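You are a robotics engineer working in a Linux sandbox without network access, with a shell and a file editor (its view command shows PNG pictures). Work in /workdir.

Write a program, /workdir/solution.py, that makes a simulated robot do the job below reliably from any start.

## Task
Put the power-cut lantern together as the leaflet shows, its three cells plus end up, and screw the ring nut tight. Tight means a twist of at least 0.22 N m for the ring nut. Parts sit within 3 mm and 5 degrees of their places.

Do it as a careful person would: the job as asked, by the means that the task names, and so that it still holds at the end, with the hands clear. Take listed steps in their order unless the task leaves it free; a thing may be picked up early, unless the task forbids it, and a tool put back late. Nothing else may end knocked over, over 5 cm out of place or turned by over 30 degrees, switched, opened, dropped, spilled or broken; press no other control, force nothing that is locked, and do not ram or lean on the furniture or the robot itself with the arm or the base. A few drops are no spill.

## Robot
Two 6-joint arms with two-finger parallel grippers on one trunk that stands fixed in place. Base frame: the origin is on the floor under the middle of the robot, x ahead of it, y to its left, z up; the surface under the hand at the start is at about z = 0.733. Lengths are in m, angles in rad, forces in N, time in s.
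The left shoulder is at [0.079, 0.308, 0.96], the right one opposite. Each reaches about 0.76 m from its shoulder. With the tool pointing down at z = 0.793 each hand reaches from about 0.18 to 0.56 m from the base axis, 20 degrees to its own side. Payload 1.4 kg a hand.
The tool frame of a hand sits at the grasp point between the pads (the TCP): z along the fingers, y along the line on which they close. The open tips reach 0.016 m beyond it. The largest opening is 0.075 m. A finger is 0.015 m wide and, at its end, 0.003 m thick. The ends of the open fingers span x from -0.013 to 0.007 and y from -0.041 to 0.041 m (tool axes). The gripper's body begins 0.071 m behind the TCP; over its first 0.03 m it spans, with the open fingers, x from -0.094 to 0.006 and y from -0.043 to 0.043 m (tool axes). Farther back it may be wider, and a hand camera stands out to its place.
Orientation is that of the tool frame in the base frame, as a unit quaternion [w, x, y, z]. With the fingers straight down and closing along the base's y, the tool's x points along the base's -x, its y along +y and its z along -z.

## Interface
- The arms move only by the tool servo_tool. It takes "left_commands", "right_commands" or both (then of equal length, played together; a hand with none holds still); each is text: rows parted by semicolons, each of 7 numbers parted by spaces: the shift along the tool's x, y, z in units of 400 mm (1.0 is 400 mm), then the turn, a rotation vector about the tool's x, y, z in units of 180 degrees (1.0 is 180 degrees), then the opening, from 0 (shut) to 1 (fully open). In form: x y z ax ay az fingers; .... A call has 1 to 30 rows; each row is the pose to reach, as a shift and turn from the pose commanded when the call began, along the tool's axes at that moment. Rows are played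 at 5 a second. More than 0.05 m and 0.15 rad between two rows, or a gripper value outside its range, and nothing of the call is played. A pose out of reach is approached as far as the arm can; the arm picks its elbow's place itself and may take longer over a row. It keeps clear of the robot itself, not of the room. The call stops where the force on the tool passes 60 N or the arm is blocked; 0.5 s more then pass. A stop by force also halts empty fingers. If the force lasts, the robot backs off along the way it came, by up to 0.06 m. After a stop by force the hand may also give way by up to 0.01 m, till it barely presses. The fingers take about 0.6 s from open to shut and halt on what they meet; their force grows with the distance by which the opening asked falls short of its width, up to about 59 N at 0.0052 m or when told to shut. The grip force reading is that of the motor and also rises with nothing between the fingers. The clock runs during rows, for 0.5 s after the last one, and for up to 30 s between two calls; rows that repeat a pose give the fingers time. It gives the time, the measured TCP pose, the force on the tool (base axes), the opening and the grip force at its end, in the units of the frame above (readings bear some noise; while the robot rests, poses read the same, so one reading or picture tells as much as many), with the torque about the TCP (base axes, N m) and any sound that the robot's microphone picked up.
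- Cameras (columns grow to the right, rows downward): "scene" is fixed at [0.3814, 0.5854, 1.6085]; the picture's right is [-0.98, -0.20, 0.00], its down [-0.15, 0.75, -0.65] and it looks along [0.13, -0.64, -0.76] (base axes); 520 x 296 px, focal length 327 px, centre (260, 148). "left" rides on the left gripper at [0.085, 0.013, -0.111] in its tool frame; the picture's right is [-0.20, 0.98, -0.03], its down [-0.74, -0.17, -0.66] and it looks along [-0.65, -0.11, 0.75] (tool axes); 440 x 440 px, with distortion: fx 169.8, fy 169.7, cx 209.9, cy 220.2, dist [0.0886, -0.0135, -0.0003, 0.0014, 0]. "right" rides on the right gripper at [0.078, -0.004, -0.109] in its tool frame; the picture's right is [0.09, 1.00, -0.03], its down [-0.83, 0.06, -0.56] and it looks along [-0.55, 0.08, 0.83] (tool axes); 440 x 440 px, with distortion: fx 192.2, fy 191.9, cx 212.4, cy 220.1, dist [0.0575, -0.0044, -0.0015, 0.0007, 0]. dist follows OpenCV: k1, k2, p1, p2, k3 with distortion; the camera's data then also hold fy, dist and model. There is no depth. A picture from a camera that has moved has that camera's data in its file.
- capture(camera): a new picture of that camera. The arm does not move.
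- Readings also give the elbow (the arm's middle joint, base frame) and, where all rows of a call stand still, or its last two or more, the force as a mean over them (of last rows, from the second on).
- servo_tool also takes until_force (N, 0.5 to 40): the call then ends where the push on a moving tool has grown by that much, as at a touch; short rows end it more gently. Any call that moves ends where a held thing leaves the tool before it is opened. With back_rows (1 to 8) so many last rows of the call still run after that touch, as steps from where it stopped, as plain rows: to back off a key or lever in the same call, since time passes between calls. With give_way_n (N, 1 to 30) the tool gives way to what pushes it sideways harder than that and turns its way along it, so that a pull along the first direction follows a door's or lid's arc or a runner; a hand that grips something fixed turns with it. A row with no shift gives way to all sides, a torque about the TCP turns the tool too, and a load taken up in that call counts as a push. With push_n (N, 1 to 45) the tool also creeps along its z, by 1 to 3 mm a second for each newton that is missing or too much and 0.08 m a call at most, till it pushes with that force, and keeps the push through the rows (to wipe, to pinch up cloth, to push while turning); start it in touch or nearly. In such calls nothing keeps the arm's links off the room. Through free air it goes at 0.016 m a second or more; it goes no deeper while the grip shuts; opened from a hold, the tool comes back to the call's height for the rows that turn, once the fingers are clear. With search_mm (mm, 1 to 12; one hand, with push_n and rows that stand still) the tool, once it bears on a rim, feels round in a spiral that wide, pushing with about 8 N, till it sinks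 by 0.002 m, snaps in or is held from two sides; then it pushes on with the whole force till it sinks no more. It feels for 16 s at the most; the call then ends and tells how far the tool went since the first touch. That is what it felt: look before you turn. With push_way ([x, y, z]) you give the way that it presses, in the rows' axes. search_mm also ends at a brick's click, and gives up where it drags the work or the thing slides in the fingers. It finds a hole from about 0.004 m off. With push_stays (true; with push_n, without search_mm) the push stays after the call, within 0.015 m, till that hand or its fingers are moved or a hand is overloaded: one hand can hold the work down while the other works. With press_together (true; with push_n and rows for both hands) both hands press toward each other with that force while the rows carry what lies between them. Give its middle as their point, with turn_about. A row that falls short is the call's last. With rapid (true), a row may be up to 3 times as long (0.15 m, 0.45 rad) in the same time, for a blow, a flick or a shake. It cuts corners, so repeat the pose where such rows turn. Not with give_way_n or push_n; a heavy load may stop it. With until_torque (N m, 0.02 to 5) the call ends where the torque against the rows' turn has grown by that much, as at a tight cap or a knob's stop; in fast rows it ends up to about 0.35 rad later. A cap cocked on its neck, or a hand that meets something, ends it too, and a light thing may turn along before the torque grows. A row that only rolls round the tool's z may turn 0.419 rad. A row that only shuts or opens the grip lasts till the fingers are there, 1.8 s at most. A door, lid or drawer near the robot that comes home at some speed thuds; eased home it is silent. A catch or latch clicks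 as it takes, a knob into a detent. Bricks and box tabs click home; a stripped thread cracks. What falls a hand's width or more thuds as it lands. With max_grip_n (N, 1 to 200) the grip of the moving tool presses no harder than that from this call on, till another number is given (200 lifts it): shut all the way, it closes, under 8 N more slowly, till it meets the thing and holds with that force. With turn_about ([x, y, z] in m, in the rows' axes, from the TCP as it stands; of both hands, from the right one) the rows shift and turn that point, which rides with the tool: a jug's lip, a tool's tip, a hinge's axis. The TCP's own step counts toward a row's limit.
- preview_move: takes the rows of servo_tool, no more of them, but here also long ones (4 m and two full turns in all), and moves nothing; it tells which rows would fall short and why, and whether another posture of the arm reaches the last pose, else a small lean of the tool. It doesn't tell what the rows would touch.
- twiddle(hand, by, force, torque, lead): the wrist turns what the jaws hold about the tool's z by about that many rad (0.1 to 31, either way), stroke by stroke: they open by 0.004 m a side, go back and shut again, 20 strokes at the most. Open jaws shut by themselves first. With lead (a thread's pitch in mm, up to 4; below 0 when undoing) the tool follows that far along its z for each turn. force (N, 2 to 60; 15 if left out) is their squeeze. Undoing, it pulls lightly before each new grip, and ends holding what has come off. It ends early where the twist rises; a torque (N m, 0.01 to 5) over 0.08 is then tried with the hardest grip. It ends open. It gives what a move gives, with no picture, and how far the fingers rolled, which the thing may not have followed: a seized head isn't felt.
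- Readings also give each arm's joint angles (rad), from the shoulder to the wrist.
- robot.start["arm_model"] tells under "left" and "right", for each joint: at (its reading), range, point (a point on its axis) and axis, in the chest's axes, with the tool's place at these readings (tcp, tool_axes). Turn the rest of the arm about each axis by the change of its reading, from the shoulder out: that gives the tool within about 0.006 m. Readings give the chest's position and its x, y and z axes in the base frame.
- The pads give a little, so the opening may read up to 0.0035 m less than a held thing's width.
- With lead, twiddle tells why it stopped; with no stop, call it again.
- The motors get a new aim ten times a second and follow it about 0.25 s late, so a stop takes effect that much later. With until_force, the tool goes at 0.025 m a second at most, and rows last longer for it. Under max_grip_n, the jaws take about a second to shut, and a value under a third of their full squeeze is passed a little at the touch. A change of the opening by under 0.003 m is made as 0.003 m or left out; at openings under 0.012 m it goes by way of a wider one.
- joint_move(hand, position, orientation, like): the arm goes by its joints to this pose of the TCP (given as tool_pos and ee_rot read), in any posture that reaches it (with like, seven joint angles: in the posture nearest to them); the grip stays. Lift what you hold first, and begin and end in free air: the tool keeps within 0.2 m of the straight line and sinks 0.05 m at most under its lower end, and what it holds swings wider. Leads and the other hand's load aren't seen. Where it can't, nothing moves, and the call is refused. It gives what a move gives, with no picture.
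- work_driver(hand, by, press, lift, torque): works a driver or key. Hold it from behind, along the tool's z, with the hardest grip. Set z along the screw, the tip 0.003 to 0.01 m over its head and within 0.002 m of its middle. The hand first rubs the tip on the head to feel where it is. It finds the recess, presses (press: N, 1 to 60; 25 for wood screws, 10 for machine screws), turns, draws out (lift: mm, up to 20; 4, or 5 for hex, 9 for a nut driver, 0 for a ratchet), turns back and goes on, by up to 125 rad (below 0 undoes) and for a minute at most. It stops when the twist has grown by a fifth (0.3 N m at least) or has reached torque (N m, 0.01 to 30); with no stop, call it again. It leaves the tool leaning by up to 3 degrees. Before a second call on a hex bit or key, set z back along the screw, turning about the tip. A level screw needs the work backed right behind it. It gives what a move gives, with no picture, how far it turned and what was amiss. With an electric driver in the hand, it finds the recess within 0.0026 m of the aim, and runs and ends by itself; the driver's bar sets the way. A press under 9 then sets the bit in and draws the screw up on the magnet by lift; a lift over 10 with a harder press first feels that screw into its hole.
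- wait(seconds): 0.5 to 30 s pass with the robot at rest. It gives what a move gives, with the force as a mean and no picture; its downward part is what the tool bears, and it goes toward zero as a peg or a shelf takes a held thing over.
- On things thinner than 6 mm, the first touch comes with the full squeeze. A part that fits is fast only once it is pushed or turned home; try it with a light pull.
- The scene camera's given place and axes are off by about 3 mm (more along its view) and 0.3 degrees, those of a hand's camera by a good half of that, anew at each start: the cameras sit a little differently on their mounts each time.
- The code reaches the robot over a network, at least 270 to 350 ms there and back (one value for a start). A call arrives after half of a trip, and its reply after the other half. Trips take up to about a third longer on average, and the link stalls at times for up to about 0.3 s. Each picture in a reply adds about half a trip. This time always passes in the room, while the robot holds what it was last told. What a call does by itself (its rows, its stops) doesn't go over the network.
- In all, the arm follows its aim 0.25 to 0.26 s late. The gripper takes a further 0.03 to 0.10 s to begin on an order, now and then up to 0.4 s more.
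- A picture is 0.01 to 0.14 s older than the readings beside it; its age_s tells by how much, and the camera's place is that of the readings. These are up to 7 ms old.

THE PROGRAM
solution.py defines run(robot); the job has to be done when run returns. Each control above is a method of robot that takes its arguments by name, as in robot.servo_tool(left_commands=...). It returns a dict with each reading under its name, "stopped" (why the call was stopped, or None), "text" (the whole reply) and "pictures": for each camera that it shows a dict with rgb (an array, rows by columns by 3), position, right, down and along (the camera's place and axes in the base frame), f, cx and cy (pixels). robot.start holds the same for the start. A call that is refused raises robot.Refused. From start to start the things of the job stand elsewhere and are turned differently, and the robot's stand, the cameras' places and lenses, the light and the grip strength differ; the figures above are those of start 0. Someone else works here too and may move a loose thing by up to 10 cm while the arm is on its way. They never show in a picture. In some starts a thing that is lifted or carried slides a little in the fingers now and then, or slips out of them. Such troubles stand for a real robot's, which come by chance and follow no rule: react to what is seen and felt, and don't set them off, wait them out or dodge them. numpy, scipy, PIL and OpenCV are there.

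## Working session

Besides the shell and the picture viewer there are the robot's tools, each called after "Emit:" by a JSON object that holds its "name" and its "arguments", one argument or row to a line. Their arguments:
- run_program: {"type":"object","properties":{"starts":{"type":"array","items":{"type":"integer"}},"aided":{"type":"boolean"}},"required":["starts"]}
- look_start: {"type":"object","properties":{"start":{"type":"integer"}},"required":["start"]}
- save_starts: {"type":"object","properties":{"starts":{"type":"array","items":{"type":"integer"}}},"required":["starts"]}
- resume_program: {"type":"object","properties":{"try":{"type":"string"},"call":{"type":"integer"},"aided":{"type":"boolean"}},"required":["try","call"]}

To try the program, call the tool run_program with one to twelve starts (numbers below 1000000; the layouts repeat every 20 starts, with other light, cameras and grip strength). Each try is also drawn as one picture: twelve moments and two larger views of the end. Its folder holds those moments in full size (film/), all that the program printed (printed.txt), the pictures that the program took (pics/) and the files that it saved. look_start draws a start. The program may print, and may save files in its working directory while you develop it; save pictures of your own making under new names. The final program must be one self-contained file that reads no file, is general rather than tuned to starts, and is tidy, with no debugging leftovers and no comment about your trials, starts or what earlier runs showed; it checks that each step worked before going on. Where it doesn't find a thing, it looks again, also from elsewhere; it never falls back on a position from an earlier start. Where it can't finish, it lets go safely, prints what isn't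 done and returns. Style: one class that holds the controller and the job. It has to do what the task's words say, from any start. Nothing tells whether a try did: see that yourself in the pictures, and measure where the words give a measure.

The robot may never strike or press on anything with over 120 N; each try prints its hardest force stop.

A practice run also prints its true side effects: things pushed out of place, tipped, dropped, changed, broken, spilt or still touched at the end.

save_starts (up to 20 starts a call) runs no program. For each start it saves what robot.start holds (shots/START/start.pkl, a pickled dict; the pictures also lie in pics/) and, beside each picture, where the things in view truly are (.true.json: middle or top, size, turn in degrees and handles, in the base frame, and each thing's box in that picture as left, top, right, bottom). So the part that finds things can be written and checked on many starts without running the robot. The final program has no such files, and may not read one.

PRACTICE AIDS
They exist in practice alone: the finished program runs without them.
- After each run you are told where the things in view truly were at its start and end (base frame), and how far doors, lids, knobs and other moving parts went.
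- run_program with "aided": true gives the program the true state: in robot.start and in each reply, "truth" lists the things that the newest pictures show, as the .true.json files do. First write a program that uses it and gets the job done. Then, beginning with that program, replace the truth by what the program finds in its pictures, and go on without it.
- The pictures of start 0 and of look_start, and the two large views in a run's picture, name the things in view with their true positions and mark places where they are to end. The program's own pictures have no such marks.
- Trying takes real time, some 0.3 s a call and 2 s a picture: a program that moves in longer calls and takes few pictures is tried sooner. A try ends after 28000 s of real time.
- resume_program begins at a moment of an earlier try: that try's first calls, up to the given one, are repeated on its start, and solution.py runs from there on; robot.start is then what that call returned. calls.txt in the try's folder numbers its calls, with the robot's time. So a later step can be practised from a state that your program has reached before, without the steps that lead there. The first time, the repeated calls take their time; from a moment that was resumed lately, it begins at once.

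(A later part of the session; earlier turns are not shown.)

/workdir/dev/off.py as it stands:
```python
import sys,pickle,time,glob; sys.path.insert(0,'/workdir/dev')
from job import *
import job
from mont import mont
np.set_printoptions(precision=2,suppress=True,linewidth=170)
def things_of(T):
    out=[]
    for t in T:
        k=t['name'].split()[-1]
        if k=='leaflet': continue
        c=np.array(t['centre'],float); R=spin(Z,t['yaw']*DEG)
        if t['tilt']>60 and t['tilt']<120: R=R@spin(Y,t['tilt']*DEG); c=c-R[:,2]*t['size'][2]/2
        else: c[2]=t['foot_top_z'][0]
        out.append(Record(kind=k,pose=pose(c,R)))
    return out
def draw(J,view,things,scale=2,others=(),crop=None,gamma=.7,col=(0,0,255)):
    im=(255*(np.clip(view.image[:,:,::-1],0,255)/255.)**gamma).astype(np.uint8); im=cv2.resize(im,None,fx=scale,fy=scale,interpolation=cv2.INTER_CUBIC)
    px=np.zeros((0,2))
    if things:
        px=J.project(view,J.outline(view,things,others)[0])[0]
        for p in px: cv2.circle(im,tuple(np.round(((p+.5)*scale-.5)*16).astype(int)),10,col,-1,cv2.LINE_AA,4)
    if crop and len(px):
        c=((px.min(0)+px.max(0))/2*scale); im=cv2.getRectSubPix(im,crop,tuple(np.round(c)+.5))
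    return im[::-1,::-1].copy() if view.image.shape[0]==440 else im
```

```bash
cd /workdir; cat src/70_handle.py src/90_main.py
```

```text
    # ---------------------------------------------------------------- handling

    def park(self, arm):
        if np.abs(arm.angles - self.lookout(arm, 0)).max() > 0.1:
            self.travel(arm, self.lookout(arm, 0))

    def settle(self, arm, tool, within):
        """Bring the fingers to a pose, by small steps once near, as the joints stick and slip."""
        for _ in range(4):
            miss = carry(tool, PAD) - carry(arm.hand.pose, PAD)
            if norm(miss * [1, 1, 0.6]) < within:
                break
            self.slide(arm, tool, 0.008)

    def grips(self, arm, part):
        """Whether the fingers stand as far apart as this part is wide."""
        return -4.5 < self.width(arm) / MM - PARTS[part.kind].width < 4

    def pick(self, arm, part, grasp):
        """Grip a part and lift it."""
        def tool():
            return pose(place_of(part.pose), lean(axes, part.pose[:3, 2])) @ grasp

        axes, arm.opening = axes_of(part.pose), self.gape(part.kind)
        back = self.way_back(tool())
        self.park(self.other(arm))
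        self.travel(arm, self.solve(arm, pose(back) @ tool())[0])
        self.check(arm.camera, part)
        self.slide(arm, pose(back / 4) @ tool())
        self.check(arm.camera, part)
        self.settle(arm, tool(), 1.5 * MM)
        self.set_fingers(arm, 0, GRIP_FORCE)
        if not self.grips(arm, part):
            part.misses = LOST
            raise RuntimeError(f"the grip on the {part.kind} reads {self.width(arm) / MM:.0f} mm")
        aside = carry(inverse(arm.hand.pose) @ tool(), PAD)[1] * arm.hand.pose[:3, 1]
        self.attach(part, arm.hand, pose(-aside) @ part.pose, [1, 0.7, 1, 1, 1, 1])
        self.hoist(arm, part)

    def hoist(self, arm, part):
        """Raise a held part clear of the table or of the lantern, bearing as much weight as that takes.

        The move ends on its way down, since an arm that rests far below a rising command counts as blocked.
        """
        facts, place = PARTS[part.kind], place_of(inverse(self.base.pose) @ part.pose)
        if part is not self.base and norm(place[:2]) < 0.04:
            short = max((facts.seat + facts.rise) * MM - place[2], 0)
        else:
            short = max(0.04 + facts.side * MM * norm(part.pose[:2, 2]) - place_of(part.pose - self.table.pose)[2], 0)
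        weight = sum(PARTS[thing.kind].weight for thing in self.riders(part))
        tool = pose(short * Z) @ arm.hand.pose
        for _ in range(5):
            heights = np.r_[(short + 0.01) * self.eased(abs(short) / 0.015 + 1) - short, 0.01 * (1 - self.eased(0))]
            path = self.solve(arm, pose(np.outer(heights, Z)) @ tool)[0]
            self.follow(arm, path, lift=weight)
            short = place_of(self.hand_at(arm, path[-1].clip(JOINT_LOW, JOINT_HIGH)) - arm.hand.pose)[2]
            if -15 * MM < short < 8 * MM:
                break
            weight += np.clip(short / np.sum(self.bearing(arm, arm.angles) ** 2 / JOINT_GIVE), -0.9 * weight, 4)
        if short > 0.025:
            raise RuntimeError(f"the {part.kind} can't be lifted")
        self.check(arm.camera, part)

    def watch(self, worker, point, postures):
        """Bring the other hand to where its camera sees the work from the side."""
        arm = self.other(worker)
        x, y, up, yaw, tilt = self.random.uniform([0.25, -0.55, 0.12, -2, 0.3], [0.75, 0.55, 0.36, 2, 1.3], (4000, 5)).T
        tools = pose(np.c_[x, y, self.table.pose[2, 3] + up], aim(yaw, tilt))
        angles, slack = self.solve(arm, tools)
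        eyes = tools @ arm.camera.local
        sights = place_of(eyes) - point
        blind = unit((place_of(worker.camera.pose) - point) * [1, 1, 0])
        merits = norm(np.cross(unit(sights), blind), axis=1) ** 2 / np.maximum(norm(sights, axis=1), 0.22)
        merits *= (slack > 0.1) * np.exp(-0.1 * norm(angles - self.lookout(arm, 0), axis=1) ** 2)
        marks = np.vstack([point + 0.03 * np.eye(3), point - 0.03 * np.eye(3), carry(self.base.pose, 2 * CUP_PLACES)])
        seen = carry(inverse(eyes), marks)
        merits *= (norm(seen[..., :2], axis=2) < seen[..., 2]).all(1)
        some = np.argsort(-merits)[:min(400, np.count_nonzero(merits))]
        merits[some] *= self.crowding(arm, angles[some], postures) > 0.03
        for number in some:
            balls = np.vstack([np.c_[self.body_balls(each, posture, self.width(each))]
                               for each, posture in ((worker, worker.angles), (arm, angles[number]))])
            eye = place_of(eyes[number])
            merits[number] *= (1 - self.screened(marks - eye, balls - np.r_[eye, -6 * MM]).mean()) ** 2
        if len(some) and merits[some].max() > 0:
            self.travel(arm, angles[some[merits[some].argmax()]])

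    def over(self, part, goal, height):
        """The pose of the tool that holds a part in line with a goal, so high above it."""
        return pose(place_of(goal) + height * Z, lean(axes_of(part.pose), goal[:3, 2])) @ inverse(part.local)

    def bring(self, arm, part, goal, seated):
        """Carry a part over a goal."""
        if not arm.lift:
            self.hoist(arm, part)
        cost, tool = self.landing(part, goal, seated)
        if np.isinf(cost):
            raise RuntimeError(f"the {part.kind} can't be put down as it is held")
        self.park(self.other(arm))
        self.travel(arm, self.solve(arm, pose(self.rise(part.kind, seated) * Z) @ tool)[0])
        self.weigh(arm)

    def release(self, arm, opening):
        """Open the fingers and back away."""
        self.set_fingers(arm, opening)
        self.slide(arm, pose(self.way_back(arm.hand.pose)) @ arm.hand.pose, lift=0)

    def put_down(self, arm, part, goal):
        """Set a held part on the table."""
        self.bring(arm, part, goal, False)
        self.check(arm.camera, part)
        self.slide(arm, self.over(part, goal, 8 * MM))
        self.check(arm.camera, part)
        self.slide(arm, self.over(part, goal, -5 * MM), 0.003)
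        self.follow(arm, np.tile(arm.angles, (2, 1)), lift=0)
        where = self.over(part, pose(place_of(part.pose - goal) * [1, 1, 0]) @ goal, 0) @ part.local
        self.attach(part, self.table, where, self.rest_doubt(where))
        self.release(arm, self.gape(part.kind))
        self.check(arm.camera, part)

    def height(self, part, seat):
        """How high a part is above a seat that is given in the base's axes."""
        return place_of(inverse(self.base.pose @ seat) @ part.pose)[2]

    def tie(self, part, seat):
        """Learn that a held part is in line with its seat, and so may have drawn the base along."""
        self.doubt = self.loosened(self.base, LOOSE_CREEP)
        middle = self.middle(part)
        slopes = self.slopes(part, middle) - self.slopes(self.base, middle)
        self.learn(slopes[:2], (place_of(self.base.pose @ seat) - middle)[:2], 1 * MM)

    def feel(self, arm, tool, depth, sway):
        """Go down from a pose, in a zigzag.

        A part that lands on a rim slides off the way that the arm yields, so begin on the other side.
        """
        way = unit(self.jacobian(arm.angles, PAD)[:3] @ self.bearing(arm, arm.angles) * [1, 1, 0])
        depths = np.arange(-3 * MM, depth, 0.7 * MM)
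        sways = sway * np.interp(depths / depth, [-0.3, -0.1, 0.7, 0.95], [0, 1, 1, 0])
        shifts = sways[:, None] * (np.outer(np.sin(depths / (0.7 * MM)), np.cross(Z, way)) - 1.3 * way)
        self.follow(arm, self.solve(arm, pose(shifts - np.outer(depths, Z)) @ tool)[0])

    def lower(self, arm, part, seat, height):
        """Bring a part to a height over its seat, by stages in which it must not stick."""
        start, goal = self.height(part, seat), self.base.pose @ seat
        for stage in np.linspace(start, height, int(max(start - height, 0) / 0.036) + 2)[1:]:
            self.slide(arm, self.over(part, goal, stage), 0.01)
            if (short := self.height(part, seat) - stage) > 14 * MM:
                self.feel(arm, self.over(part, goal, stage + short), short + 5 * MM, 3 * MM)
            if self.height(part, seat) - stage > 14 * MM:
                raise RuntimeError(f"the {part.kind} sticks")

    def thread(self, arm, part, seat, gate, restless):
        """Bring a part down through a narrow gate, watched from two sides."""
        for sway in np.array([0, 1.5, 2, 0, 2.5, 3]) * MM:
            self.lower(arm, part, seat, gate + 8 * MM)
            self.check(self.other(arm).camera, *restless, part)
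            self.check(arm.camera, part)
            self.settle(arm, self.over(part, self.base.pose @ seat, gate + 4.5 * MM), 1.2 * MM + sway / 2)
            self.feel(arm, self.over(part, self.base.pose @ seat, gate), min(15 * MM, gate + 7 * MM), sway)
            if self.height(part, seat) < max(gate - 9 * MM, gate / 2):
                return self.tie(part, seat)
        raise RuntimeError(f"the {part.kind} doesn't go in")

    def insert(self, arm, part, seat):
        """Put a held part into its seat, which is given in the base's axes."""
        gates, watcher = np.array(PARTS[part.kind].gates) * MM, self.other(arm)
        self.bring(arm, part, self.base.pose @ seat, True)
        self.check(arm.camera, part, self.base)
        tool = self.over(part, self.base.pose @ seat, 0)
        postures = self.solve(arm, pose([ORIGIN, self.way_back(tool)]) @ tool)[0]
        self.watch(arm, carry(self.base.pose @ seat, gates[0] * Z), postures)
        self.check(watcher.camera, self.base)
        for gate, restless in zip(gates, [[self.base], []]):
            self.thread(arm, part, seat, gate, restless)
        if self.height(part, seat) > 1 * MM:
            self.lower(arm, part, seat, -6 * MM)
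        for sway in np.array([2, 3, 0]) * MM:
            if self.height(part, seat) > SEAT_GAP / 2:
                self.look(watcher.camera, self.base)
                self.check(arm.camera, part)
            if (height := self.height(part, seat)) < SEAT_GAP:
                return self.leave(arm, part, seat)
            self.feel(arm, self.over(part, self.base.pose @ seat, height), height + 12 * MM, sway)
        raise RuntimeError(f"the {part.kind} isn't down in its place")

    def leave(self, arm, part, seat):
        """Let go of a part in its seat, and see from two sides that it sits there."""
        self.tie(part, seat)
        self.attach(part, self.base, self.over(part, self.base.pose @ seat, 0) @ part.local, SEAT_DOUBT)
        self.release(arm, self.gape(part.kind, True))
        if self.trace([self.look(self.other(arm).camera, self.base), self.look(arm.camera)], part) < LEAST_TRACE:
            self.forget(part)
            raise RuntimeError(f"the {part.kind} isn't seen in its place")

    def drag(self, part):
        """Draw a part that is out of reach nearer, with the shut fingertips over its far edge or on its top."""
        def touch(shift):
            return pose(self.middle(part) * [1, 1, 0] + self.table.pose[2, 3] * Z + shift) @ tools

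        start, side = self.middle(part), PARTS[part.kind].side
        arm = min(self.arms, key=lambda arm: norm(arm.origin - start))
        way = unit((arm.origin - start) * [1, 1, 0])
        _, radius, _, top = RINGS[part.kind][-1]
        top, overs = (top, [radius + 7, -1, -8]) if part.pose[2, 2] > 0.5 else (2 * side, [side + 22, side + 8])
        tilts, rolls, overs = grid(np.arange(30, 80, 5) * DEG, np.arange(-90, 91, 15) * DEG, overs)
        tools = pose(((top + 4) * Z - np.outer(overs, way)) * MM,
                     aim(np.arctan2(-way[1], -way[0]), tilts) @ spin(Z, rolls)) @ pose(-FINGERTIP)
        costs = sum(self.hardship(arm, touch(shift), 0, self.others(part), leeway=1)
                    for shift in (ORIGIN, DRAG_LENGTH * way)) + 10 * tilts - overs
        if np.isinf(costs.min()):
            raise RuntimeError(f"the {part.kind} is out of reach")
        tools = tools[costs.argmin()]
        self.park(self.other(arm))
        self.set_fingers(arm, 0, GRIP_FORCE)
        self.travel(arm, self.solve(arm, touch(self.way_back(tools)))[0])
        self.check(arm.camera, part)
        self.settle(arm, touch(4 * MM * Z), 3 * MM)
        self.slide(arm, touch(ORIGIN), lift=-DRAG_FORCE)
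        self.slide(arm, touch(DRAG_LENGTH * way), 0.004)
        self.slide(arm, pose(0.05 * Z) @ arm.hand.pose, lift=0)
        self.forget(part)
        self.survey()
        if (self.middle(part) - start) @ way < 5 * MM:
            raise RuntimeError(f"the {part.kind} doesn't come nearer")

    # ---------------------------------------------------------------- the job

    def loose(self):
        """The parts that are still to be fitted, in the leaflet's order."""
        return [part for part in self.parts[1:] if part.parent is not self.base]

    def next_leg(self, due):
        """The best leg toward the lantern for one of these like parts; the hardest seat is filled first."""
        seats = self.base.pose @ self.seats(due[0].kind)
        costs = [self.holds(due[0].kind, seat, True, self.riders(self.base))[0].min() for seat in seats]
        for seat in seats[np.argsort(costs)[::-1]]:
            leg = min((self.route(part, [seat], True) for part in due), key=lambda leg: leg.cost)
            if leg.cost < HOPELESS:
                break
        return leg

    def clearing(self, part):
        """A leg that takes away something that stands in the way of gripping a part, if there is such a thing."""
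        def free(things):
            return np.isfinite(self.holds(part.kind, part.pose, False, things)[0].min())

        movable = [other for other in self.loose() + [self.base] * (part.kind != "nut") if other is not part]
        rest, gone = self.others(part), []
        for other in sorted(movable, key=lambda other: norm(place_of(other.pose - part.pose)) + (other is self.base)):
            if not free(rest):
                rest, gone = [thing for thing in rest if thing not in self.riders(other)], [other] + gone
        for other in gone if free(rest) else []:
            goals = [goal for goal in self.rests(other) if norm(place_of(goal - other.pose)) > 0.1
                     and free(rest + self.laden(Record(kind=other.kind, pose=goal)))]
            if goals and np.isfinite((leg := self.route(other, goals, False)).cost):
                return leg
        return None

    def plan(self):
        """The next leg of the job; None if the part that is due has to be dragged nearer first.

        Before each part, till the hood covers the rod, the base may be carried to a better place.
        A held part with which steps keep going wrong is put down and gripped anew.
        """
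        loose = self.loose()
        due = [part for part in loose if part.kind == loose[0].kind]
        for part in filter(self.holder, self.things):
            if part in due and self.retries < 2:
                return self.next_leg([part])
            return part is self.base and self.better_site(loose) or self.route(part, self.rests(part), False)
        if self.sited > len(loose) > 1 and (leg := self.better_site(loose)):
            return leg
        self.sited = len(loose)
        if (leg := self.next_leg(due)).cost < HOPELESS:
            return leg
        return self.clearing(due[0]) or (self.better_site(loose) if len(loose) > 1 else None)

    def advance(self):
        """Do the next step of the job."""
        if self.spots is None:
            self.first_survey()
        elif self.missing() or any(thing.misses >= LOST for thing in self.things):
            self.survey()
        if not self.loose():
            self.screw(self.parts[-1])
        elif not (leg := self.plan()):
            self.drag(self.loose()[0])
        else:
            if not self.holder(leg.part):
                self.pick(leg.arm, leg.part, leg.grasp)
            if leg.seated:
                seat = min(self.seats(leg.part.kind), key=lambda seat: norm(self.base.pose @ seat - leg.goal))
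                self.insert(leg.arm, leg.part, seat)
            else:
                self.put_down(leg.arm, leg.part, leg.goal)

    def recover(self, arm):
        """After a mishap: find out what an arm still holds, and get its hand free."""
        load = self.load(arm)
        self.set_fingers(arm, 0 if load else min(self.width(arm) + 0.012, FULL_OPENING), GRIP_FORCE)
        if load and self.grips(arm, load):
            return self.hoist(arm, load)
        if load:
            for seat in self.seats(load.kind):
                if norm(place_of(self.base.pose @ seat - load.pose)[:2]) < 0.01:
                    return self.leave(arm, load, seat)
            self.forget(load)
        if arm.lift or self.crowding(arm, arm.angles[None]) < 0.01:
            self.slide(arm, pose(self.way_back(arm.hand.pose)) @ arm.hand.pose, lift=0)

    def retire(self, arm):
        """Put down what an arm holds, and take it out of the way."""
        if load := self.load(arm):
            self.put_down(arm, load, self.route(load, self.rests(load), False).goal)
        self.park(arm)

    def with_each_arm(self, action):
        """Do something with one arm after the other, and once more where it goes wrong."""
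        for arm in self.arms:
            for _ in range(2):
                with suppress(*self.mishaps):
                    action(arm)
                    break

    def work(self):
        """Do the job, and print what isn't done if it can't be finished."""
        for _ in range(MOST_STEPS):
            try:
                self.advance()
                self.retries = 0
            except self.mishaps as mishap:
                print(f"A step went wrong: {mishap}.")
                self.retries += 1
                self.with_each_arm(self.recover)
            if self.tight or self.retries > MOST_RETRIES:
                break
        self.with_each_arm(self.retire)
        undone = [f"fitting the {part.kind}" for part in self.loose()] + ["tightening the nut"]
        print("The lantern is put together and its nut is tight." if self.tight else f"Not done: {', '.join(undone)}.")


def run(robot):
    LanternJob(robot).work()
```

```bash
cd /workdir; cat dev/lk.py; cat dev/t26.py; cd dev; S=2 python3 lk.py 034_start52 28 32 34 40
```

```text
# offline re-run of a recorded look: lk.py run n n n ... -> /tmp/a.png (crops round the base / load)
from off import *
def load(run,n):
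    st,pic,T=pickle.load(open('/workdir/runs/%s/look%03d.pkl'%(run,n),'rb')); d,cam,a=pickle.loads(st); pic['rgb']=cv2.imdecode(pic['rgb'],1)
    J=LanternJob.__new__(LanternJob); J.__dict__.update(d); J.views=[]; J.sketches={}; J.solids={k:J.read_profile(t) for k,t in PROFILES.items()}
    J.robot=Record(capture=lambda camera:{'pictures':{camera:pic}}); return J,cam,a,T
def crop(J,v,point,scale=4,size=400,things=None):
    im=draw(J,v,J.things if things is None else things,scale); c=(J.project(v,point)[0]+.5)*scale
    if v.image.shape[0]==440: c=440*scale-c
    return cv2.getRectSubPix(im,(size,size),tuple(np.round(c)+.5))
if __name__=='__main__':
    import os; ims=[]; sc=int(os.environ.get('S',3))
    for n in sys.argv[2:]:
        J,cam,a,T=load(sys.argv[1],int(n)); v=J.look(cam,*a); t=next(filter(J.holder,J.things),a[0] if a else J.things[-1])
        for th in ([None,[]] if os.environ.get('RAW') else [None]):
            im=crop(J,v,place_of(t.pose),sc,things=th); cv2.putText(im,n,(3,14),0,.5,(0,255,255)); ims.append(im)
    mont(ims,min(4,len(ims)),'/tmp/a.png')
from lk import *
import glob,re
run,kind=sys.argv[1:3]; last=None
for f in sorted(glob.glob('/workdir/runs/%s/look*.pkl'%run)):
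    n=int(re.findall(r'look(\d+)',f)[0])
    if n>int(sys.argv[3]): break
    J,cam,a,T=load(run,n); p=[t for t in J.things if t.kind==kind]; q=[t for t in things_of(T) if t.kind==kind]
    if p:
        e=J.middle(p[0])/MM
        if last is None or norm(e-last)>2 or n==int(sys.argv[3]): print(n,cam.name,'before look',np.round(e),'true',np.round(J.middle(q[0])/MM) if q else None); last=e
```

View /tmp/a.png

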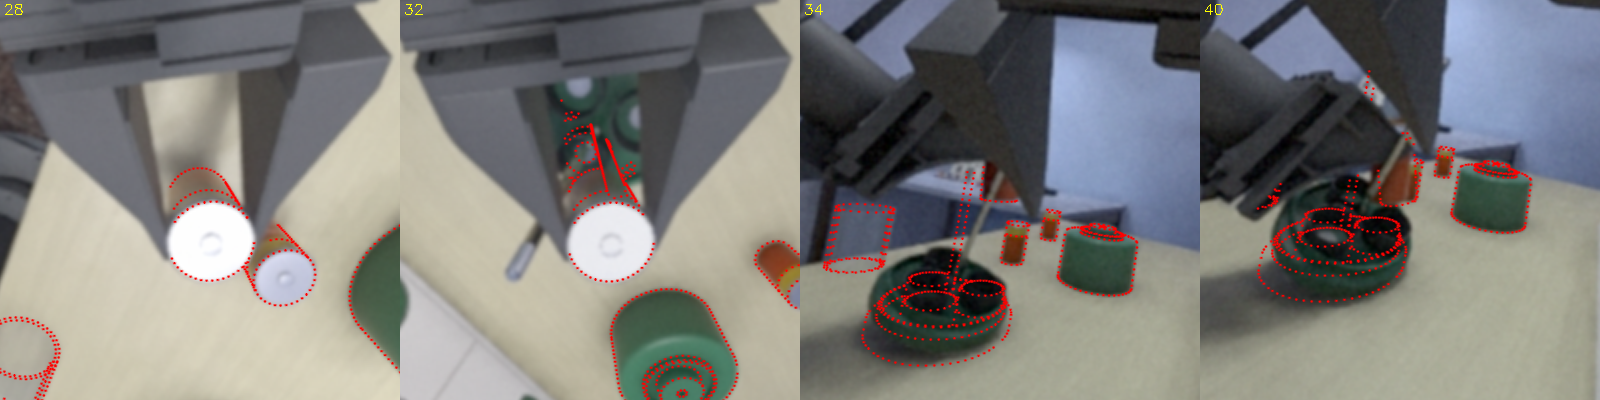

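```bash
cd /workdir; cat src/30_kin.py src/35_motion.py
```

```text
    # ---------------------------------------------------------------- kinematics

    @staticmethod
    def chain(joints):
        """From the arm's root: the tool's pose, and the places and axes of the six joints."""
        swing, shoulder, elbow, pitch, yaw, roll = np.asarray(joints).T
        slope = shoulder + elbow + pitch - np.pi / 2
        fore, zero = shoulder + elbow - FOREARM_BEND, 0 * swing
        out = np.cumsum([zero, SHOULDER + zero, UPPER_ARM * np.sin(shoulder),
                         FOREARM * np.sin(fore), WRIST * np.cos(slope), zero], 0)
        up = np.cumsum([zero, zero, UPPER_ARM * np.cos(shoulder),
                        FOREARM * np.cos(fore), -WRIST * np.sin(slope), zero], 0)
        places = np.stack([out * np.cos(swing), out * np.sin(swing), up], -1)
        plane = spin(Z, swing) @ spin(Y, slope)
        axes = plane @ spin(Z, yaw) @ spin(X, roll) @ TOOL_AHEAD
        hinges = np.array([Z + places[0], plane @ Y, plane @ Y, plane @ Y, plane @ Z, axes @ Z])
        return pose(places[5] + axes @ WRIST_TO_TCP, axes), places, hinges

    @staticmethod
    def unchain(tool):
        """The joint angles for a pose from the arm's root; beyond reach, those of a straight arm."""
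        centre = place_of(tool) - axes_of(tool) @ WRIST_TO_TCP
        swing = np.arctan2(centre[..., 1], centre[..., 0])
        rest = spin(Z, -swing) @ axes_of(tool) @ TOOL_AHEAD.T
        slope = (np.arctan2(-rest[..., 2, 0], rest[..., 0, 0]) + 2) % (2 * np.pi) - 2
        yaw = np.arcsin(np.clip(rest[..., 1, 0], -1, 1))
        roll = np.arctan2(-rest[..., 1, 2], rest[..., 1, 1])
        out = np.hypot(centre[..., 0], centre[..., 1]) - SHOULDER - WRIST * np.cos(slope)
        up = centre[..., 2] + WRIST * np.sin(slope)
        cosine = (out ** 2 + up ** 2 - UPPER_ARM ** 2 - FOREARM ** 2) / (2 * UPPER_ARM * FOREARM)
        fold = np.arccos(np.clip(cosine, -1, 1))
        shoulder = np.arctan2(out, up) - np.arctan2(FOREARM * np.sin(fold),
                                                    UPPER_ARM + FOREARM * np.cos(fold))
        elbow = fold + FOREARM_BEND
        return np.stack([swing, shoulder, elbow, slope + np.pi / 2 - shoulder - elbow, yaw, roll], -1)

    def jacobian(self, joints, point=ORIGIN):
        """How a point of the tool shifts, and the tool turns, with each joint."""
        tool, places, hinges = self.chain(joints)
        shifts = np.cross(hinges, place_of(tool) + axes_of(tool) @ point - places)
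        return np.moveaxis(np.concatenate([shifts, hinges], -1), 0, -1)

    def leverage(self, angles):
        """The lever arm of the hand's weight about each joint."""
        return -self.jacobian(angles, HAND_MIDDLE)[..., 2, :]

    def bend(self, arm, angles):
        """By how much the links truly stand off the angles that are read."""
        return arm.offsets + JOINT_FLEX * np.tanh(self.leverage(angles) / FLEX_LEVER)

    def hand_at(self, arm, angles):
        """The true pose of the tool at these angles."""
        return arm.root.pose @ self.chain(angles + self.bend(arm, angles))[0] @ arm.hand.local

    def solve(self, arm, tools):
        """The angles that truly bring the tool to these poses, and how far inside their limits they are."""
        joints = self.unchain(inverse(arm.root.pose) @ tools @ inverse(arm.hand.local))
        angles = joints - self.bend(arm, joints - arm.offsets)
        plain = self.unchain(pose(-arm.origin) @ tools)
        lowest, highest = np.minimum.reduce([angles, joints, plain]), np.maximum(angles, plain)
        return angles, np.minimum(lowest - JOINT_LOW, JOINT_HIGH - highest).min(-1)

    def read_pose(self, arm):
        w, x, y, z = self.reply[arm.name + "_ee_rot"]
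        return pose(self.reply[arm.name + "_tool_pos"], Rotation.from_quat([x, y, z, w]).as_matrix())

    def read_joints(self, arm):
        """The motors' angles as read, sharpened by the finer reading of the tool's pose."""
        swing, shoulder, _, elbow, pitch, yaw, roll = self.reply[arm.name + "_joint angles"]
        joints = np.array([-arm.side * swing, shoulder, elbow, pitch,
                           arm.side * (yaw - np.pi / 2), -arm.side * roll])
        read, tool = self.read_pose(arm), pose(arm.origin) @ self.chain(joints)[0]
        weight = np.array([10, 10, 10, 1, 1, 1])
        miss = weight * np.r_[place_of(read) - place_of(tool), twist(axes_of(read) @ axes_of(tool).T)]
        slopes = weight[:, None] * self.jacobian(joints)
        return joints + np.linalg.solve(slopes.T @ slopes + np.eye(6), slopes.T @ miss)

    def width(self, arm):
        return self.reply[arm.name + "_width"]

    # ---------------------------------------------------------------- moving

    def play(self, arm, commands, **options):
        """Send joint commands to the servo as rows, and take in the readings."""
        for part in np.array_split(commands, (len(commands) + 29) // 30):
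            steps = step_of(inverse(self.chain(arm.command)[0]) @ self.chain(part)[0])
            rows = np.c_[steps[:, :3] / 0.4, steps[:, 3:] / np.pi,
                         np.full(len(part), arm.opening / FULL_OPENING)]
            text = ";".join(" ".join(f"{value:.7f}" for value in row) for row in rows)
            self.reply, arm.command = self.robot.servo_tool(**{arm.name + "_commands": text}, **options), part[-1]
            if trouble := self.reply["stopped"]:
                self.hold_still(self.other(arm))
            elif "out of reach" in self.reply["text"]:
                trouble = f"a pose is beyond the {arm.name} arm's reach"
            if trouble:
                self.hold_still(arm)
                break
        for each in self.arms:
            self.track(each)
        self.refresh()
        if trouble:
            raise RuntimeError(trouble)

    def hold_still(self, arm):
        """Command the pose that is read, so that the command is known again."""
        arm.command, arm.way, arm.lift = self.read_joints(arm), np.zeros(6), 0.0
        with suppress(self.robot.Refused):
            self.reply = self.robot.joint_move(
                hand=arm.name, position=self.reply[arm.name + "_tool_pos"],
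                orientation=self.reply[arm.name + "_ee_rot"], like=self.reply[arm.name + "_joint angles"])

    def track(self, arm):
        """Follow the motors' readings; the farther they went, the less the hand's last error counts."""
        motors = self.read_joints(arm)
        moved, arm.motors = motors - arm.motors, motors
        arm.angles = np.clip(arm.angles, motors - JOINT_PLAY, motors + JOINT_PLAY)
        kept = np.exp(-norm(moved) / 1.5)
        arm.hand.local = nudge(kept * step_of(arm.hand.local))
        self.doubt[arm.hand.slots] *= kept
        self.doubt[:, arm.hand.slots] *= kept
        wander = np.repeat([1 * MM + 0.2 * norm(place_of(arm.root.pose) - arm.origin), 0.25 * DEG], 3)
        self.doubt[arm.hand.slots, arm.hand.slots] += (1 - kept ** 2) * np.diag(wander) ** 2

    def bearing(self, arm, angles):
        """By how much each joint yields to a newton of weight at the fingers."""
        return JOINT_GIVE * self.jacobian(angles + arm.offsets, PAD)[..., 2, :]

    def lag(self, arm, angles):
        """How far friction keeps each motor behind its command."""
        return JOINT_LAG + JOINT_DRAG * np.abs(self.leverage(angles)) * (1 + max(arm.lift, 0) / ARM_WEIGHT)

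    def follow(self, arm, path, lift=None, **options):
        """Lead the links along a path of angles, one row each, ahead by what friction, play and the load take."""
        at = turned = arm.angles
        lead = arm.command - at - arm.lift * self.bearing(arm, at) - arm.way * self.lag(arm, at)
        arm.lift = arm.lift if lift is None else lift
        commands = [arm.command]
        for target, lag, borne in zip(path, self.lag(arm, path), arm.lift * self.bearing(arm, path)):
            way = np.sign(target - at)
            moves = np.abs(target - at) > np.where(way == arm.way, 0, 0.002)
            turns = moves & (way != arm.way)
            turned, arm.way = np.where(turns, at, turned), np.where(turns, way, arm.way)
            lead = np.where(turns | (np.abs(target - arm.angles) > 0.1), arm.way * JOINT_PLAY - JOINT_SAG, lead)
            ahead = lead + arm.way * lag + borne
            if len(commands) == 1 and turns.any():
                commands += list(arm.command + np.outer([0.45, 0.95], at + ahead - arm.command))
            at = np.where(moves, target, at)
            commands.append(np.clip(at + ahead, JOINT_LOW - 0.07, JOINT_HIGH + 0.07))
        rows = [np.linspace(begin, end, int(self.length(begin, end) / 1.3) + 2)[1:]
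                for begin, end in zip(commands, commands[1:] + commands[-1:])]
        arm.angles = turned
        self.play(arm, np.vstack(rows), **options)

    def weigh(self, arm):
        """After a move through free air: learn the load's weight from how far the joints have yielded."""
        bearing = self.bearing(arm, arm.angles)
        miss = arm.command - arm.motors + JOINT_SAG - arm.way * self.lag(arm, arm.angles) - arm.lift * bearing
        arm.lift = max(arm.lift + (bearing @ miss) / (bearing @ bearing + 0.02 ** 2), 0.05)

    def length(self, begin, end):
        """The way between two postures, in rows of an easy pace."""
        tools = self.chain(np.linspace(begin, end, 6))[0]
        steps = step_of(inverse(tools[:-1]) @ tools[1:])
        return 5 * max(norm(steps[:, :3], axis=1).max() / 0.035, norm(steps[:, 3:], axis=1).max() / 0.11)

    @staticmethod
    def eased(rows):
        """Shares of a way that begin and end gently, and are nowhere longer than one in rows."""
        phases = np.linspace(0, 2 * np.pi, int(1.3 * rows) + 4)[1:]
        return (phases - 0.55 * np.sin(phases) - 0.125 * np.sin(2 * phases)) / (2 * np.pi)

    def slide(self, arm, tool, pace=0.015, **options):
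        """Bring the tool to a pose along a straight line, by up to pace in a row."""
        step = step_of(inverse(arm.hand.pose) @ tool)
        shares = self.eased(max(norm(step[:3]) / pace, norm(step[3:]) / 0.1))
        path, slack = self.solve(arm, arm.hand.pose @ nudge(np.outer(shares, step)))
        if slack[-1] < -0.1:
            raise RuntimeError(f"a pose is beyond the {arm.name} arm's reach")
        self.follow(arm, path, **options)

    def set_fingers(self, arm, opening, force=200):
        """Open or shut the fingers; a call that is cut short is made once more."""
        arm.opening = opening
        with suppress(RuntimeError):
            return self.play(arm, np.tile(arm.command, (2, 1)), max_grip_n=force)
        return self.play(arm, np.tile(arm.command, (2, 1)), max_grip_n=force)
```

```bash
cd /workdir; cat src/60_plan.py; sed -n 28,34p runs/034_start52/calls.txt | cut -c1-200
```

```text
    # ---------------------------------------------------------------- keeping clear

    @staticmethod
    def gaps(things, centres):
        """The distance from each point to the nearest of the things."""
        squares = np.ones(centres.shape[:-1], np.float32)
        for thing in things:
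            x, y, z = np.moveaxis(((centres - place_of(thing.pose)) @ axes_of(thing.pose)).astype(np.float32), -1, 0)
            radius = np.sqrt(x * x + y * y)
            for inner, outer, foot, top in np.float32(RINGS[thing.kind]) * np.float32(MM):
                squares = np.minimum(squares, (radius - radius.clip(inner, outer)) ** 2 + (z - z.clip(foot, top)) ** 2)
        return np.sqrt(squares)

    def clearance(self, things, centres):
        """The distance from each point to the things, the table, the robot's trunk and unknown ground."""
        height = centres[..., 2] - self.table.pose[2, 3]
        trunk = np.maximum(centres[..., 0] - TRUNK_FRONT, centres[..., 2] - TRUNK_TOP)
        charted = np.moveaxis(centres - CHART[0, 0], -1, 0)[:2] / CHART_STEP
        unknown = np.maximum(map_coordinates(self.room, charted, order=1, mode="nearest"), height - FREE_HEIGHT)
        return np.minimum.reduce([self.gaps(things, centres), height, trunk, unknown])

    @staticmethod
    def tightness(gaps, radii, leeway=0):
        """A cost for how near a set of balls comes to something; the fingers' small ones may come nearest."""
        room = ((gaps - radii) / (1 * MM + 0.25 * radii)).min(-1) + 0.6 * leeway
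        return np.where(room > 0.6, 2 / np.maximum(room, 0.6), np.inf)

    def hardship(self, arm, tools, width, things, rise=0.03, leeway=0):
        """A cost for holding each pose, lifting from it and backing away; infinite where that can't be done.

        Plans keep margins to the joints' limits and to the things; a leeway of 1 uses them up.
        """
        costs, back = np.zeros(len(tools)), self.way_back(tools)
        for shift in (ORIGIN, back, back / 2, rise * Z, rise * Z / 2):
            some = np.flatnonzero(np.isfinite(costs))
            if len(some):
                angles, slack = self.solve(arm, (pose(shift) @ tools)[some])
                slack = slack + 0.07 * leeway
                costs[some[slack <= 0]] = np.inf
                some, angles, slack = some[slack > 0], angles[slack > 0], slack[slack > 0]
            if len(some):
                centres, radii = self.body_balls(arm, angles, width)
                cost = self.tightness(self.clearance(things, centres), radii, leeway) + 0.1 / (slack + 0.07)
                cost += 0.1 * (angles[:, 4:] ** 2).sum(1) + 3 * np.maximum(STEADY_ELBOW - angles[:, 2], 0)
                costs[some] = np.maximum(costs[some], cost)
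        return costs

    @staticmethod
    def way_back(tools):
        """The shift that takes open fingers off what is between them."""
        return 0.06 * unit(Z - 0.7 * tools[..., :3, 2])

    def crowding(self, arm, path, avoid=()):
        """The least gap that an arm and its load keep at each posture, also to the other arm in its postures."""
        centres, radii = self.body_balls(arm, path, max(arm.opening, self.width(arm)), True)
        gaps = self.clearance(self.others(arm.hand), centres)
        other = self.other(arm)
        for angles in (other.angles, *avoid):
            balls, sizes = self.body_balls(other, angles, FULL_OPENING)
            fingers = carry(self.hand_at(other, angles), FINGER_BALL[:3])
            for ball, size in [*zip(balls[sizes > 0.02], sizes[sizes > 0.02]), (fingers, FINGER_BALL[3])]:
                gaps = np.minimum(gaps, norm(centres - ball, axis=-1) - size - ARM_GAP)
        return (gaps - radii).min(-1)

    def detours(self, arm, angles):
        """A posture, some above it or drawn in from it, and the two that are reached most freely of many near it."""
        tool = self.hand_at(arm, angles)
        up, inward = grid([0.04, 0.1, 0.18, 0.28], [0, 0.12])
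        shifts = np.outer(up, Z) + np.outer(inward, unit((arm.origin - place_of(tool)) * [1, 1, 0]))
        steps = self.random.normal(0, [35, 35, 35, 7, 7, 7] * MM_DEG, (100, 6))
        tools = np.r_[pose(shifts) @ tool, tool @ nudge(steps)]
        vias = np.clip(self.solve(arm, tools)[0], JOINT_LOW + 0.1, JOINT_HIGH - 0.1)
        gaps = self.crowding(arm, np.vstack(np.linspace(angles, vias, 9))).reshape(9, -1)
        return [angles, *vias[:len(up)], *vias[np.argsort(self.unease(gaps).sum(0))[:2]]]

    @staticmethod
    def unease(gaps):
        """How many times a step counts that leaves only such a gap."""
        return 1 + (np.maximum(0.035 - gaps, 0) / 0.012) ** 3 + 100 * (gaps < 0.003)

    def travel(self, arm, goal):
        """Go to a posture by the shortest way that keeps well clear of everything."""
        def stretch(begin, end):
            rows = self.length(begin, end)
            gaps = self.crowding(arm, np.linspace(begin, end, int(2.5 * rows) + 2))
            return np.inf if gaps.min() < least else rows * self.unease(gaps).mean()

        least = min(0.003, self.crowding(arm, np.array([arm.angles, goal])).min() - 0.003)
        firsts = [(stretch(arm.angles, via), via) for via in self.detours(arm, arm.angles)]
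        lasts = [(stretch(via, goal), via) for via in self.detours(arm, goal)]
        ways = [(a + b + self.length(first, last), a + b, first, last) for a, first in firsts for b, last in lasts]
        best, corners = np.inf, None
        for bound, ends, first, last in sorted(ways, key=lambda way: way[0]):
            if bound < best and (cost := ends + stretch(first, last)) < best:
                best, corners = cost, [arm.angles, first, last, goal]
        if corners is None:
            raise RuntimeError(f"the {arm.name} arm finds no free way")
        path = np.vstack([begin + np.outer(self.eased(self.length(begin, end)), end - begin)
                          for begin, end in zip(corners, corners[1:]) if begin is not end])
        self.follow(arm, path, lift=arm.lift if self.load(arm) else 0)

    # ---------------------------------------------------------------- planning

    @staticmethod
    def grasps(kind, angles):
        """Poses of the tool in a part's axes, with the fingers at these angles to its axis."""
        height = PARTS[kind].floor + 2.5 + 6.5 * (np.abs(np.sin(angles)) + np.abs(np.cos(angles)))
        return pose(np.multiply.outer(height * MM, Z), aim(0, angles)) @ pose(-PAD)

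    @staticmethod
    def gape(kind, seated=False):
        """How far the fingers open around a part."""
        return (PARTS[kind].width + 10 if seated else PARTS[kind].gape) * MM

    def holds(self, kind, where, seated, things):
        """For each arm and each angle of the fingers to a part: the least cost of holding it there, and the grasp."""
        angles, spins = grid(GRASP_ANGLES, np.arange(0, 360, 15) * DEG)
        up = axes_of(where)[2]
        if abs(up[2]) < 0.7:
            spins = spins + np.arctan2(up[1], up[0])
        grasps = pose(ORIGIN, spin(Z, spins)) @ self.grasps(kind, angles)
        tools, width = where @ grasps, self.gape(kind, seated)
        balls = self.hand_balls(width)
        own = self.gaps([Record(kind=kind, pose=np.eye(4))], carry(self.grasps(kind, GRASP_ANGLES), balls[:, :3]))
        own = np.repeat(self.tightness(own, balls[:, 3]), len(angles) // len(GRASP_ANGLES))
        some = (np.abs(tools[:, 2, 1]) < 0.2) & (tools[:, 2, 2] < 0.05) & np.isfinite(own)
        costs = np.full((2, len(tools)), np.inf)
        for number, arm in enumerate(self.arms):
            costs[number, some] = own[some] + self.hardship(arm, tools[some], width, things, self.rise(kind, seated))
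        costs = costs.reshape(2, len(GRASP_ANGLES), -1)
        return costs.min(2), grasps.reshape(len(GRASP_ANGLES), -1, 4, 4)[np.arange(len(GRASP_ANGLES)), costs.argmin(2)]

    def landing(self, part, goal, seated):
        """The cost and the tool's pose for putting a held part down at a goal, turned as suits the arm."""
        spins = np.arange(0, 360, 5) * DEG
        tools = goal @ pose(ORIGIN, spin(Z, spins)) @ inverse(part.local)
        costs = self.hardship(self.holder(part), tools, self.gape(part.kind, seated), self.others(part),
                              self.rise(part.kind, seated), leeway=1)
        costs += 5 * tools[:, 2, 1] ** 2
        if part is self.base:
            costs += 3 * np.abs(np.sin(spins / 2 * self.symmetry()))
        return costs.min(), tools[costs.argmin()]

    def symmetry(self):
        """In how many ways the base can be turned on its spot to the same effect."""
        return 1 if self.riders(self.base)[1:] else 3

    @staticmethod
    def rise(kind, seated):
        """From how high a part comes straight down."""
        return (PARTS[kind].rise if seated else 35) * MM

    def seats(self, kind):
        """The free poses for a part of this kind, in the base's axes."""
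        places = (CUP_PLACES if kind == "cell" else ORIGIN[None]) + PARTS[kind].seat * MM * Z
        return [pose(place) for place in places if not any(
            thing.kind == kind and norm(place_of(thing.local) - place) < 0.02 for thing in self.riders(self.base))]

    def free_spots(self, part):
        """Places on the table that are in easy reach and have room for this part."""
        spots = self.spots[(self.overreach(self.spots) < 0.16) & (np.abs(self.spots[:, 1]) < 0.42)]
        return spots[self.footroom(part.kind, spots, self.others(part)) > 0.025]

    def rests(self, part):
        """Poses on the table in which a part may be put down on its way, to be gripped anew."""
        spots = self.random.permutation(self.free_spots(part))[:50]
        poses = list(self.resting(part.kind, spots, 0, 0))
        if part.pose[2, 2] < 0.7 and PARTS[part.kind].side:
            which, yaws = grid(np.argsort(spots[:, 0] - 0.3 * np.abs(spots[:, 1]))[:8], np.arange(0, 360, 30) * DEG)
            poses += list(self.resting(part.kind, spots[which], yaws, 1))
        return poses

    def route(self, part, goals, seated):
        """The first leg of the best way to bring a part to one of the goals, if need be in stages.

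        The more often a step has gone wrong, the more its grasp is left to chance.
        """
        others, arm = self.others(part), self.holder(part)
        picks, grasps = self.holds(part.kind, part.pose, False, others)
        picks += max(self.retries - 1, 0) * self.random.random(picks.shape)
        stages, tables, firsts = [], [], []
        for more, final in ((goals, seated), (self.rests(part), False)):
            for stage in more:
                stages.append(stage)
                tables.append(self.holds(part.kind, stage, final, others)[0])
                firsts.append(np.full_like(picks, self.landing(part, stage, final)[0]) if arm else picks + tables[-1])
            togo = np.where(np.arange(len(stages)) < len(goals), 0, HOPELESS if arm else np.inf)[:, None, None]
            for _ in range(3):
                togo = np.minimum(togo, (tables + (tables + togo).min(0)).min((1, 2), keepdims=True) + STAGE_COST)
            totals = firsts + togo
            if totals.min() < STAGE_COST + 4 or not arm and np.isinf(picks.min() + np.min(tables)):
                break
        stage, side, angle = np.unravel_index(totals.argmin(), totals.shape)
        return Record(cost=totals.min(), part=part, arm=arm or self.arms[side], grasp=grasps[side, angle],
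                      goal=stages[stage], seated=seated and stage < len(goals))

    def overreach(self, spots):
        """How far each spot is from where a hand can turn the nut from straight above."""
        distances = np.array([norm((arm.origin - spots)[..., :2], axis=-1) for arm in self.arms])
        return np.abs(distances - distances.clip(*UPRIGHT_REACH)).min(0)

    def outlook(self, site, loose):
        """What it would cost to fit the loose parts and turn the nut if the base stood at this pose."""
        lantern, total = self.laden(Record(kind="base", pose=site)), 250 * self.overreach(place_of(site))
        for kind in PARTS:
            alike = sorted((part for part in loose if part.kind == kind), key=lambda part: part.pose[1, 3])
            loose = [part for part in loose if part.kind != kind]
            seats = sorted((site @ seat for seat in self.seats(kind)), key=lambda seat: seat[1, 3])
            for part, seat in zip(alike, seats):
                picks = np.minimum(self.holds(kind, part.pose, False, lantern + loose)[0], 4 * STAGE_COST)
                puts = np.minimum(self.holds(kind, seat, True, lantern + loose)[0], HOPELESS)
                total += min((picks + puts).min(), picks.min() + puts.min() + 2 * STAGE_COST)
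                lantern.append(Record(kind=kind, pose=seat))
        return total

    def sites(self, spot, count):
        """Poses of the base on a spot, turned so that its free cups face the arms as well as may be."""
        sites = self.resting("base", spot, np.arange(0, 360 / self.symmetry(), 12) * DEG, False)
        cups = unit(np.array([place_of(sites @ seat) - spot for seat in self.seats("cell") or [np.eye(4)]])[..., :2])
        ways = np.array([arm.origin - spot for arm in self.arms])[:, :2]
        facing = (cups @ unit(ways).T - 4 * np.maximum(norm(ways, axis=1) - 0.54, 0)).max(2).min(0)
        return list(sites[np.argsort(-facing)[:count]])

    def better_site(self, loose):
        """The first leg of a move of the base that is worth its cost, if there is one."""
        present = np.inf if self.holder(self.base) else self.outlook(self.base.pose, loose)
        if present < EASY_COST * len(loose) + 2 * STAGE_COST:
            return None
        spots = [] if self.holder(self.base) else [place_of(self.base.pose)]
        free = self.free_spots(self.base)
        for spot in free[np.argsort(norm(free - WORK_SPOT, axis=1) + 2 * self.overreach(free), kind="stable")]:
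            if len(spots) < 10 and all(norm((spot - other)[:2]) > 0.05 for other in spots):
                spots.append(spot)
        sites = [self.sites(spot, 1)[0] for spot in spots]
        rated = sorted(((self.outlook(site, loose), site) for site in sites), key=lambda pair: pair[0])
        turned = [site for _, best in rated[:2] for site in self.sites(place_of(best), 5)[1:]]
        rated += [(self.outlook(site, loose), site) for site in turned]
        for cost, site in sorted(rated, key=lambda pair: pair[0])[:3]:
            leg = self.route(self.base, [site], False)
            if cost + leg.cost + STAGE_COST < present:
                return leg
        return None

28 94.8 s capture
29 101.8 s servo_tool
30 107.6 s servo_tool
31 113.4 s servo_tool
32 113.7 s capture
33 119.8 s servo_tool
34 120.1 s capture
```

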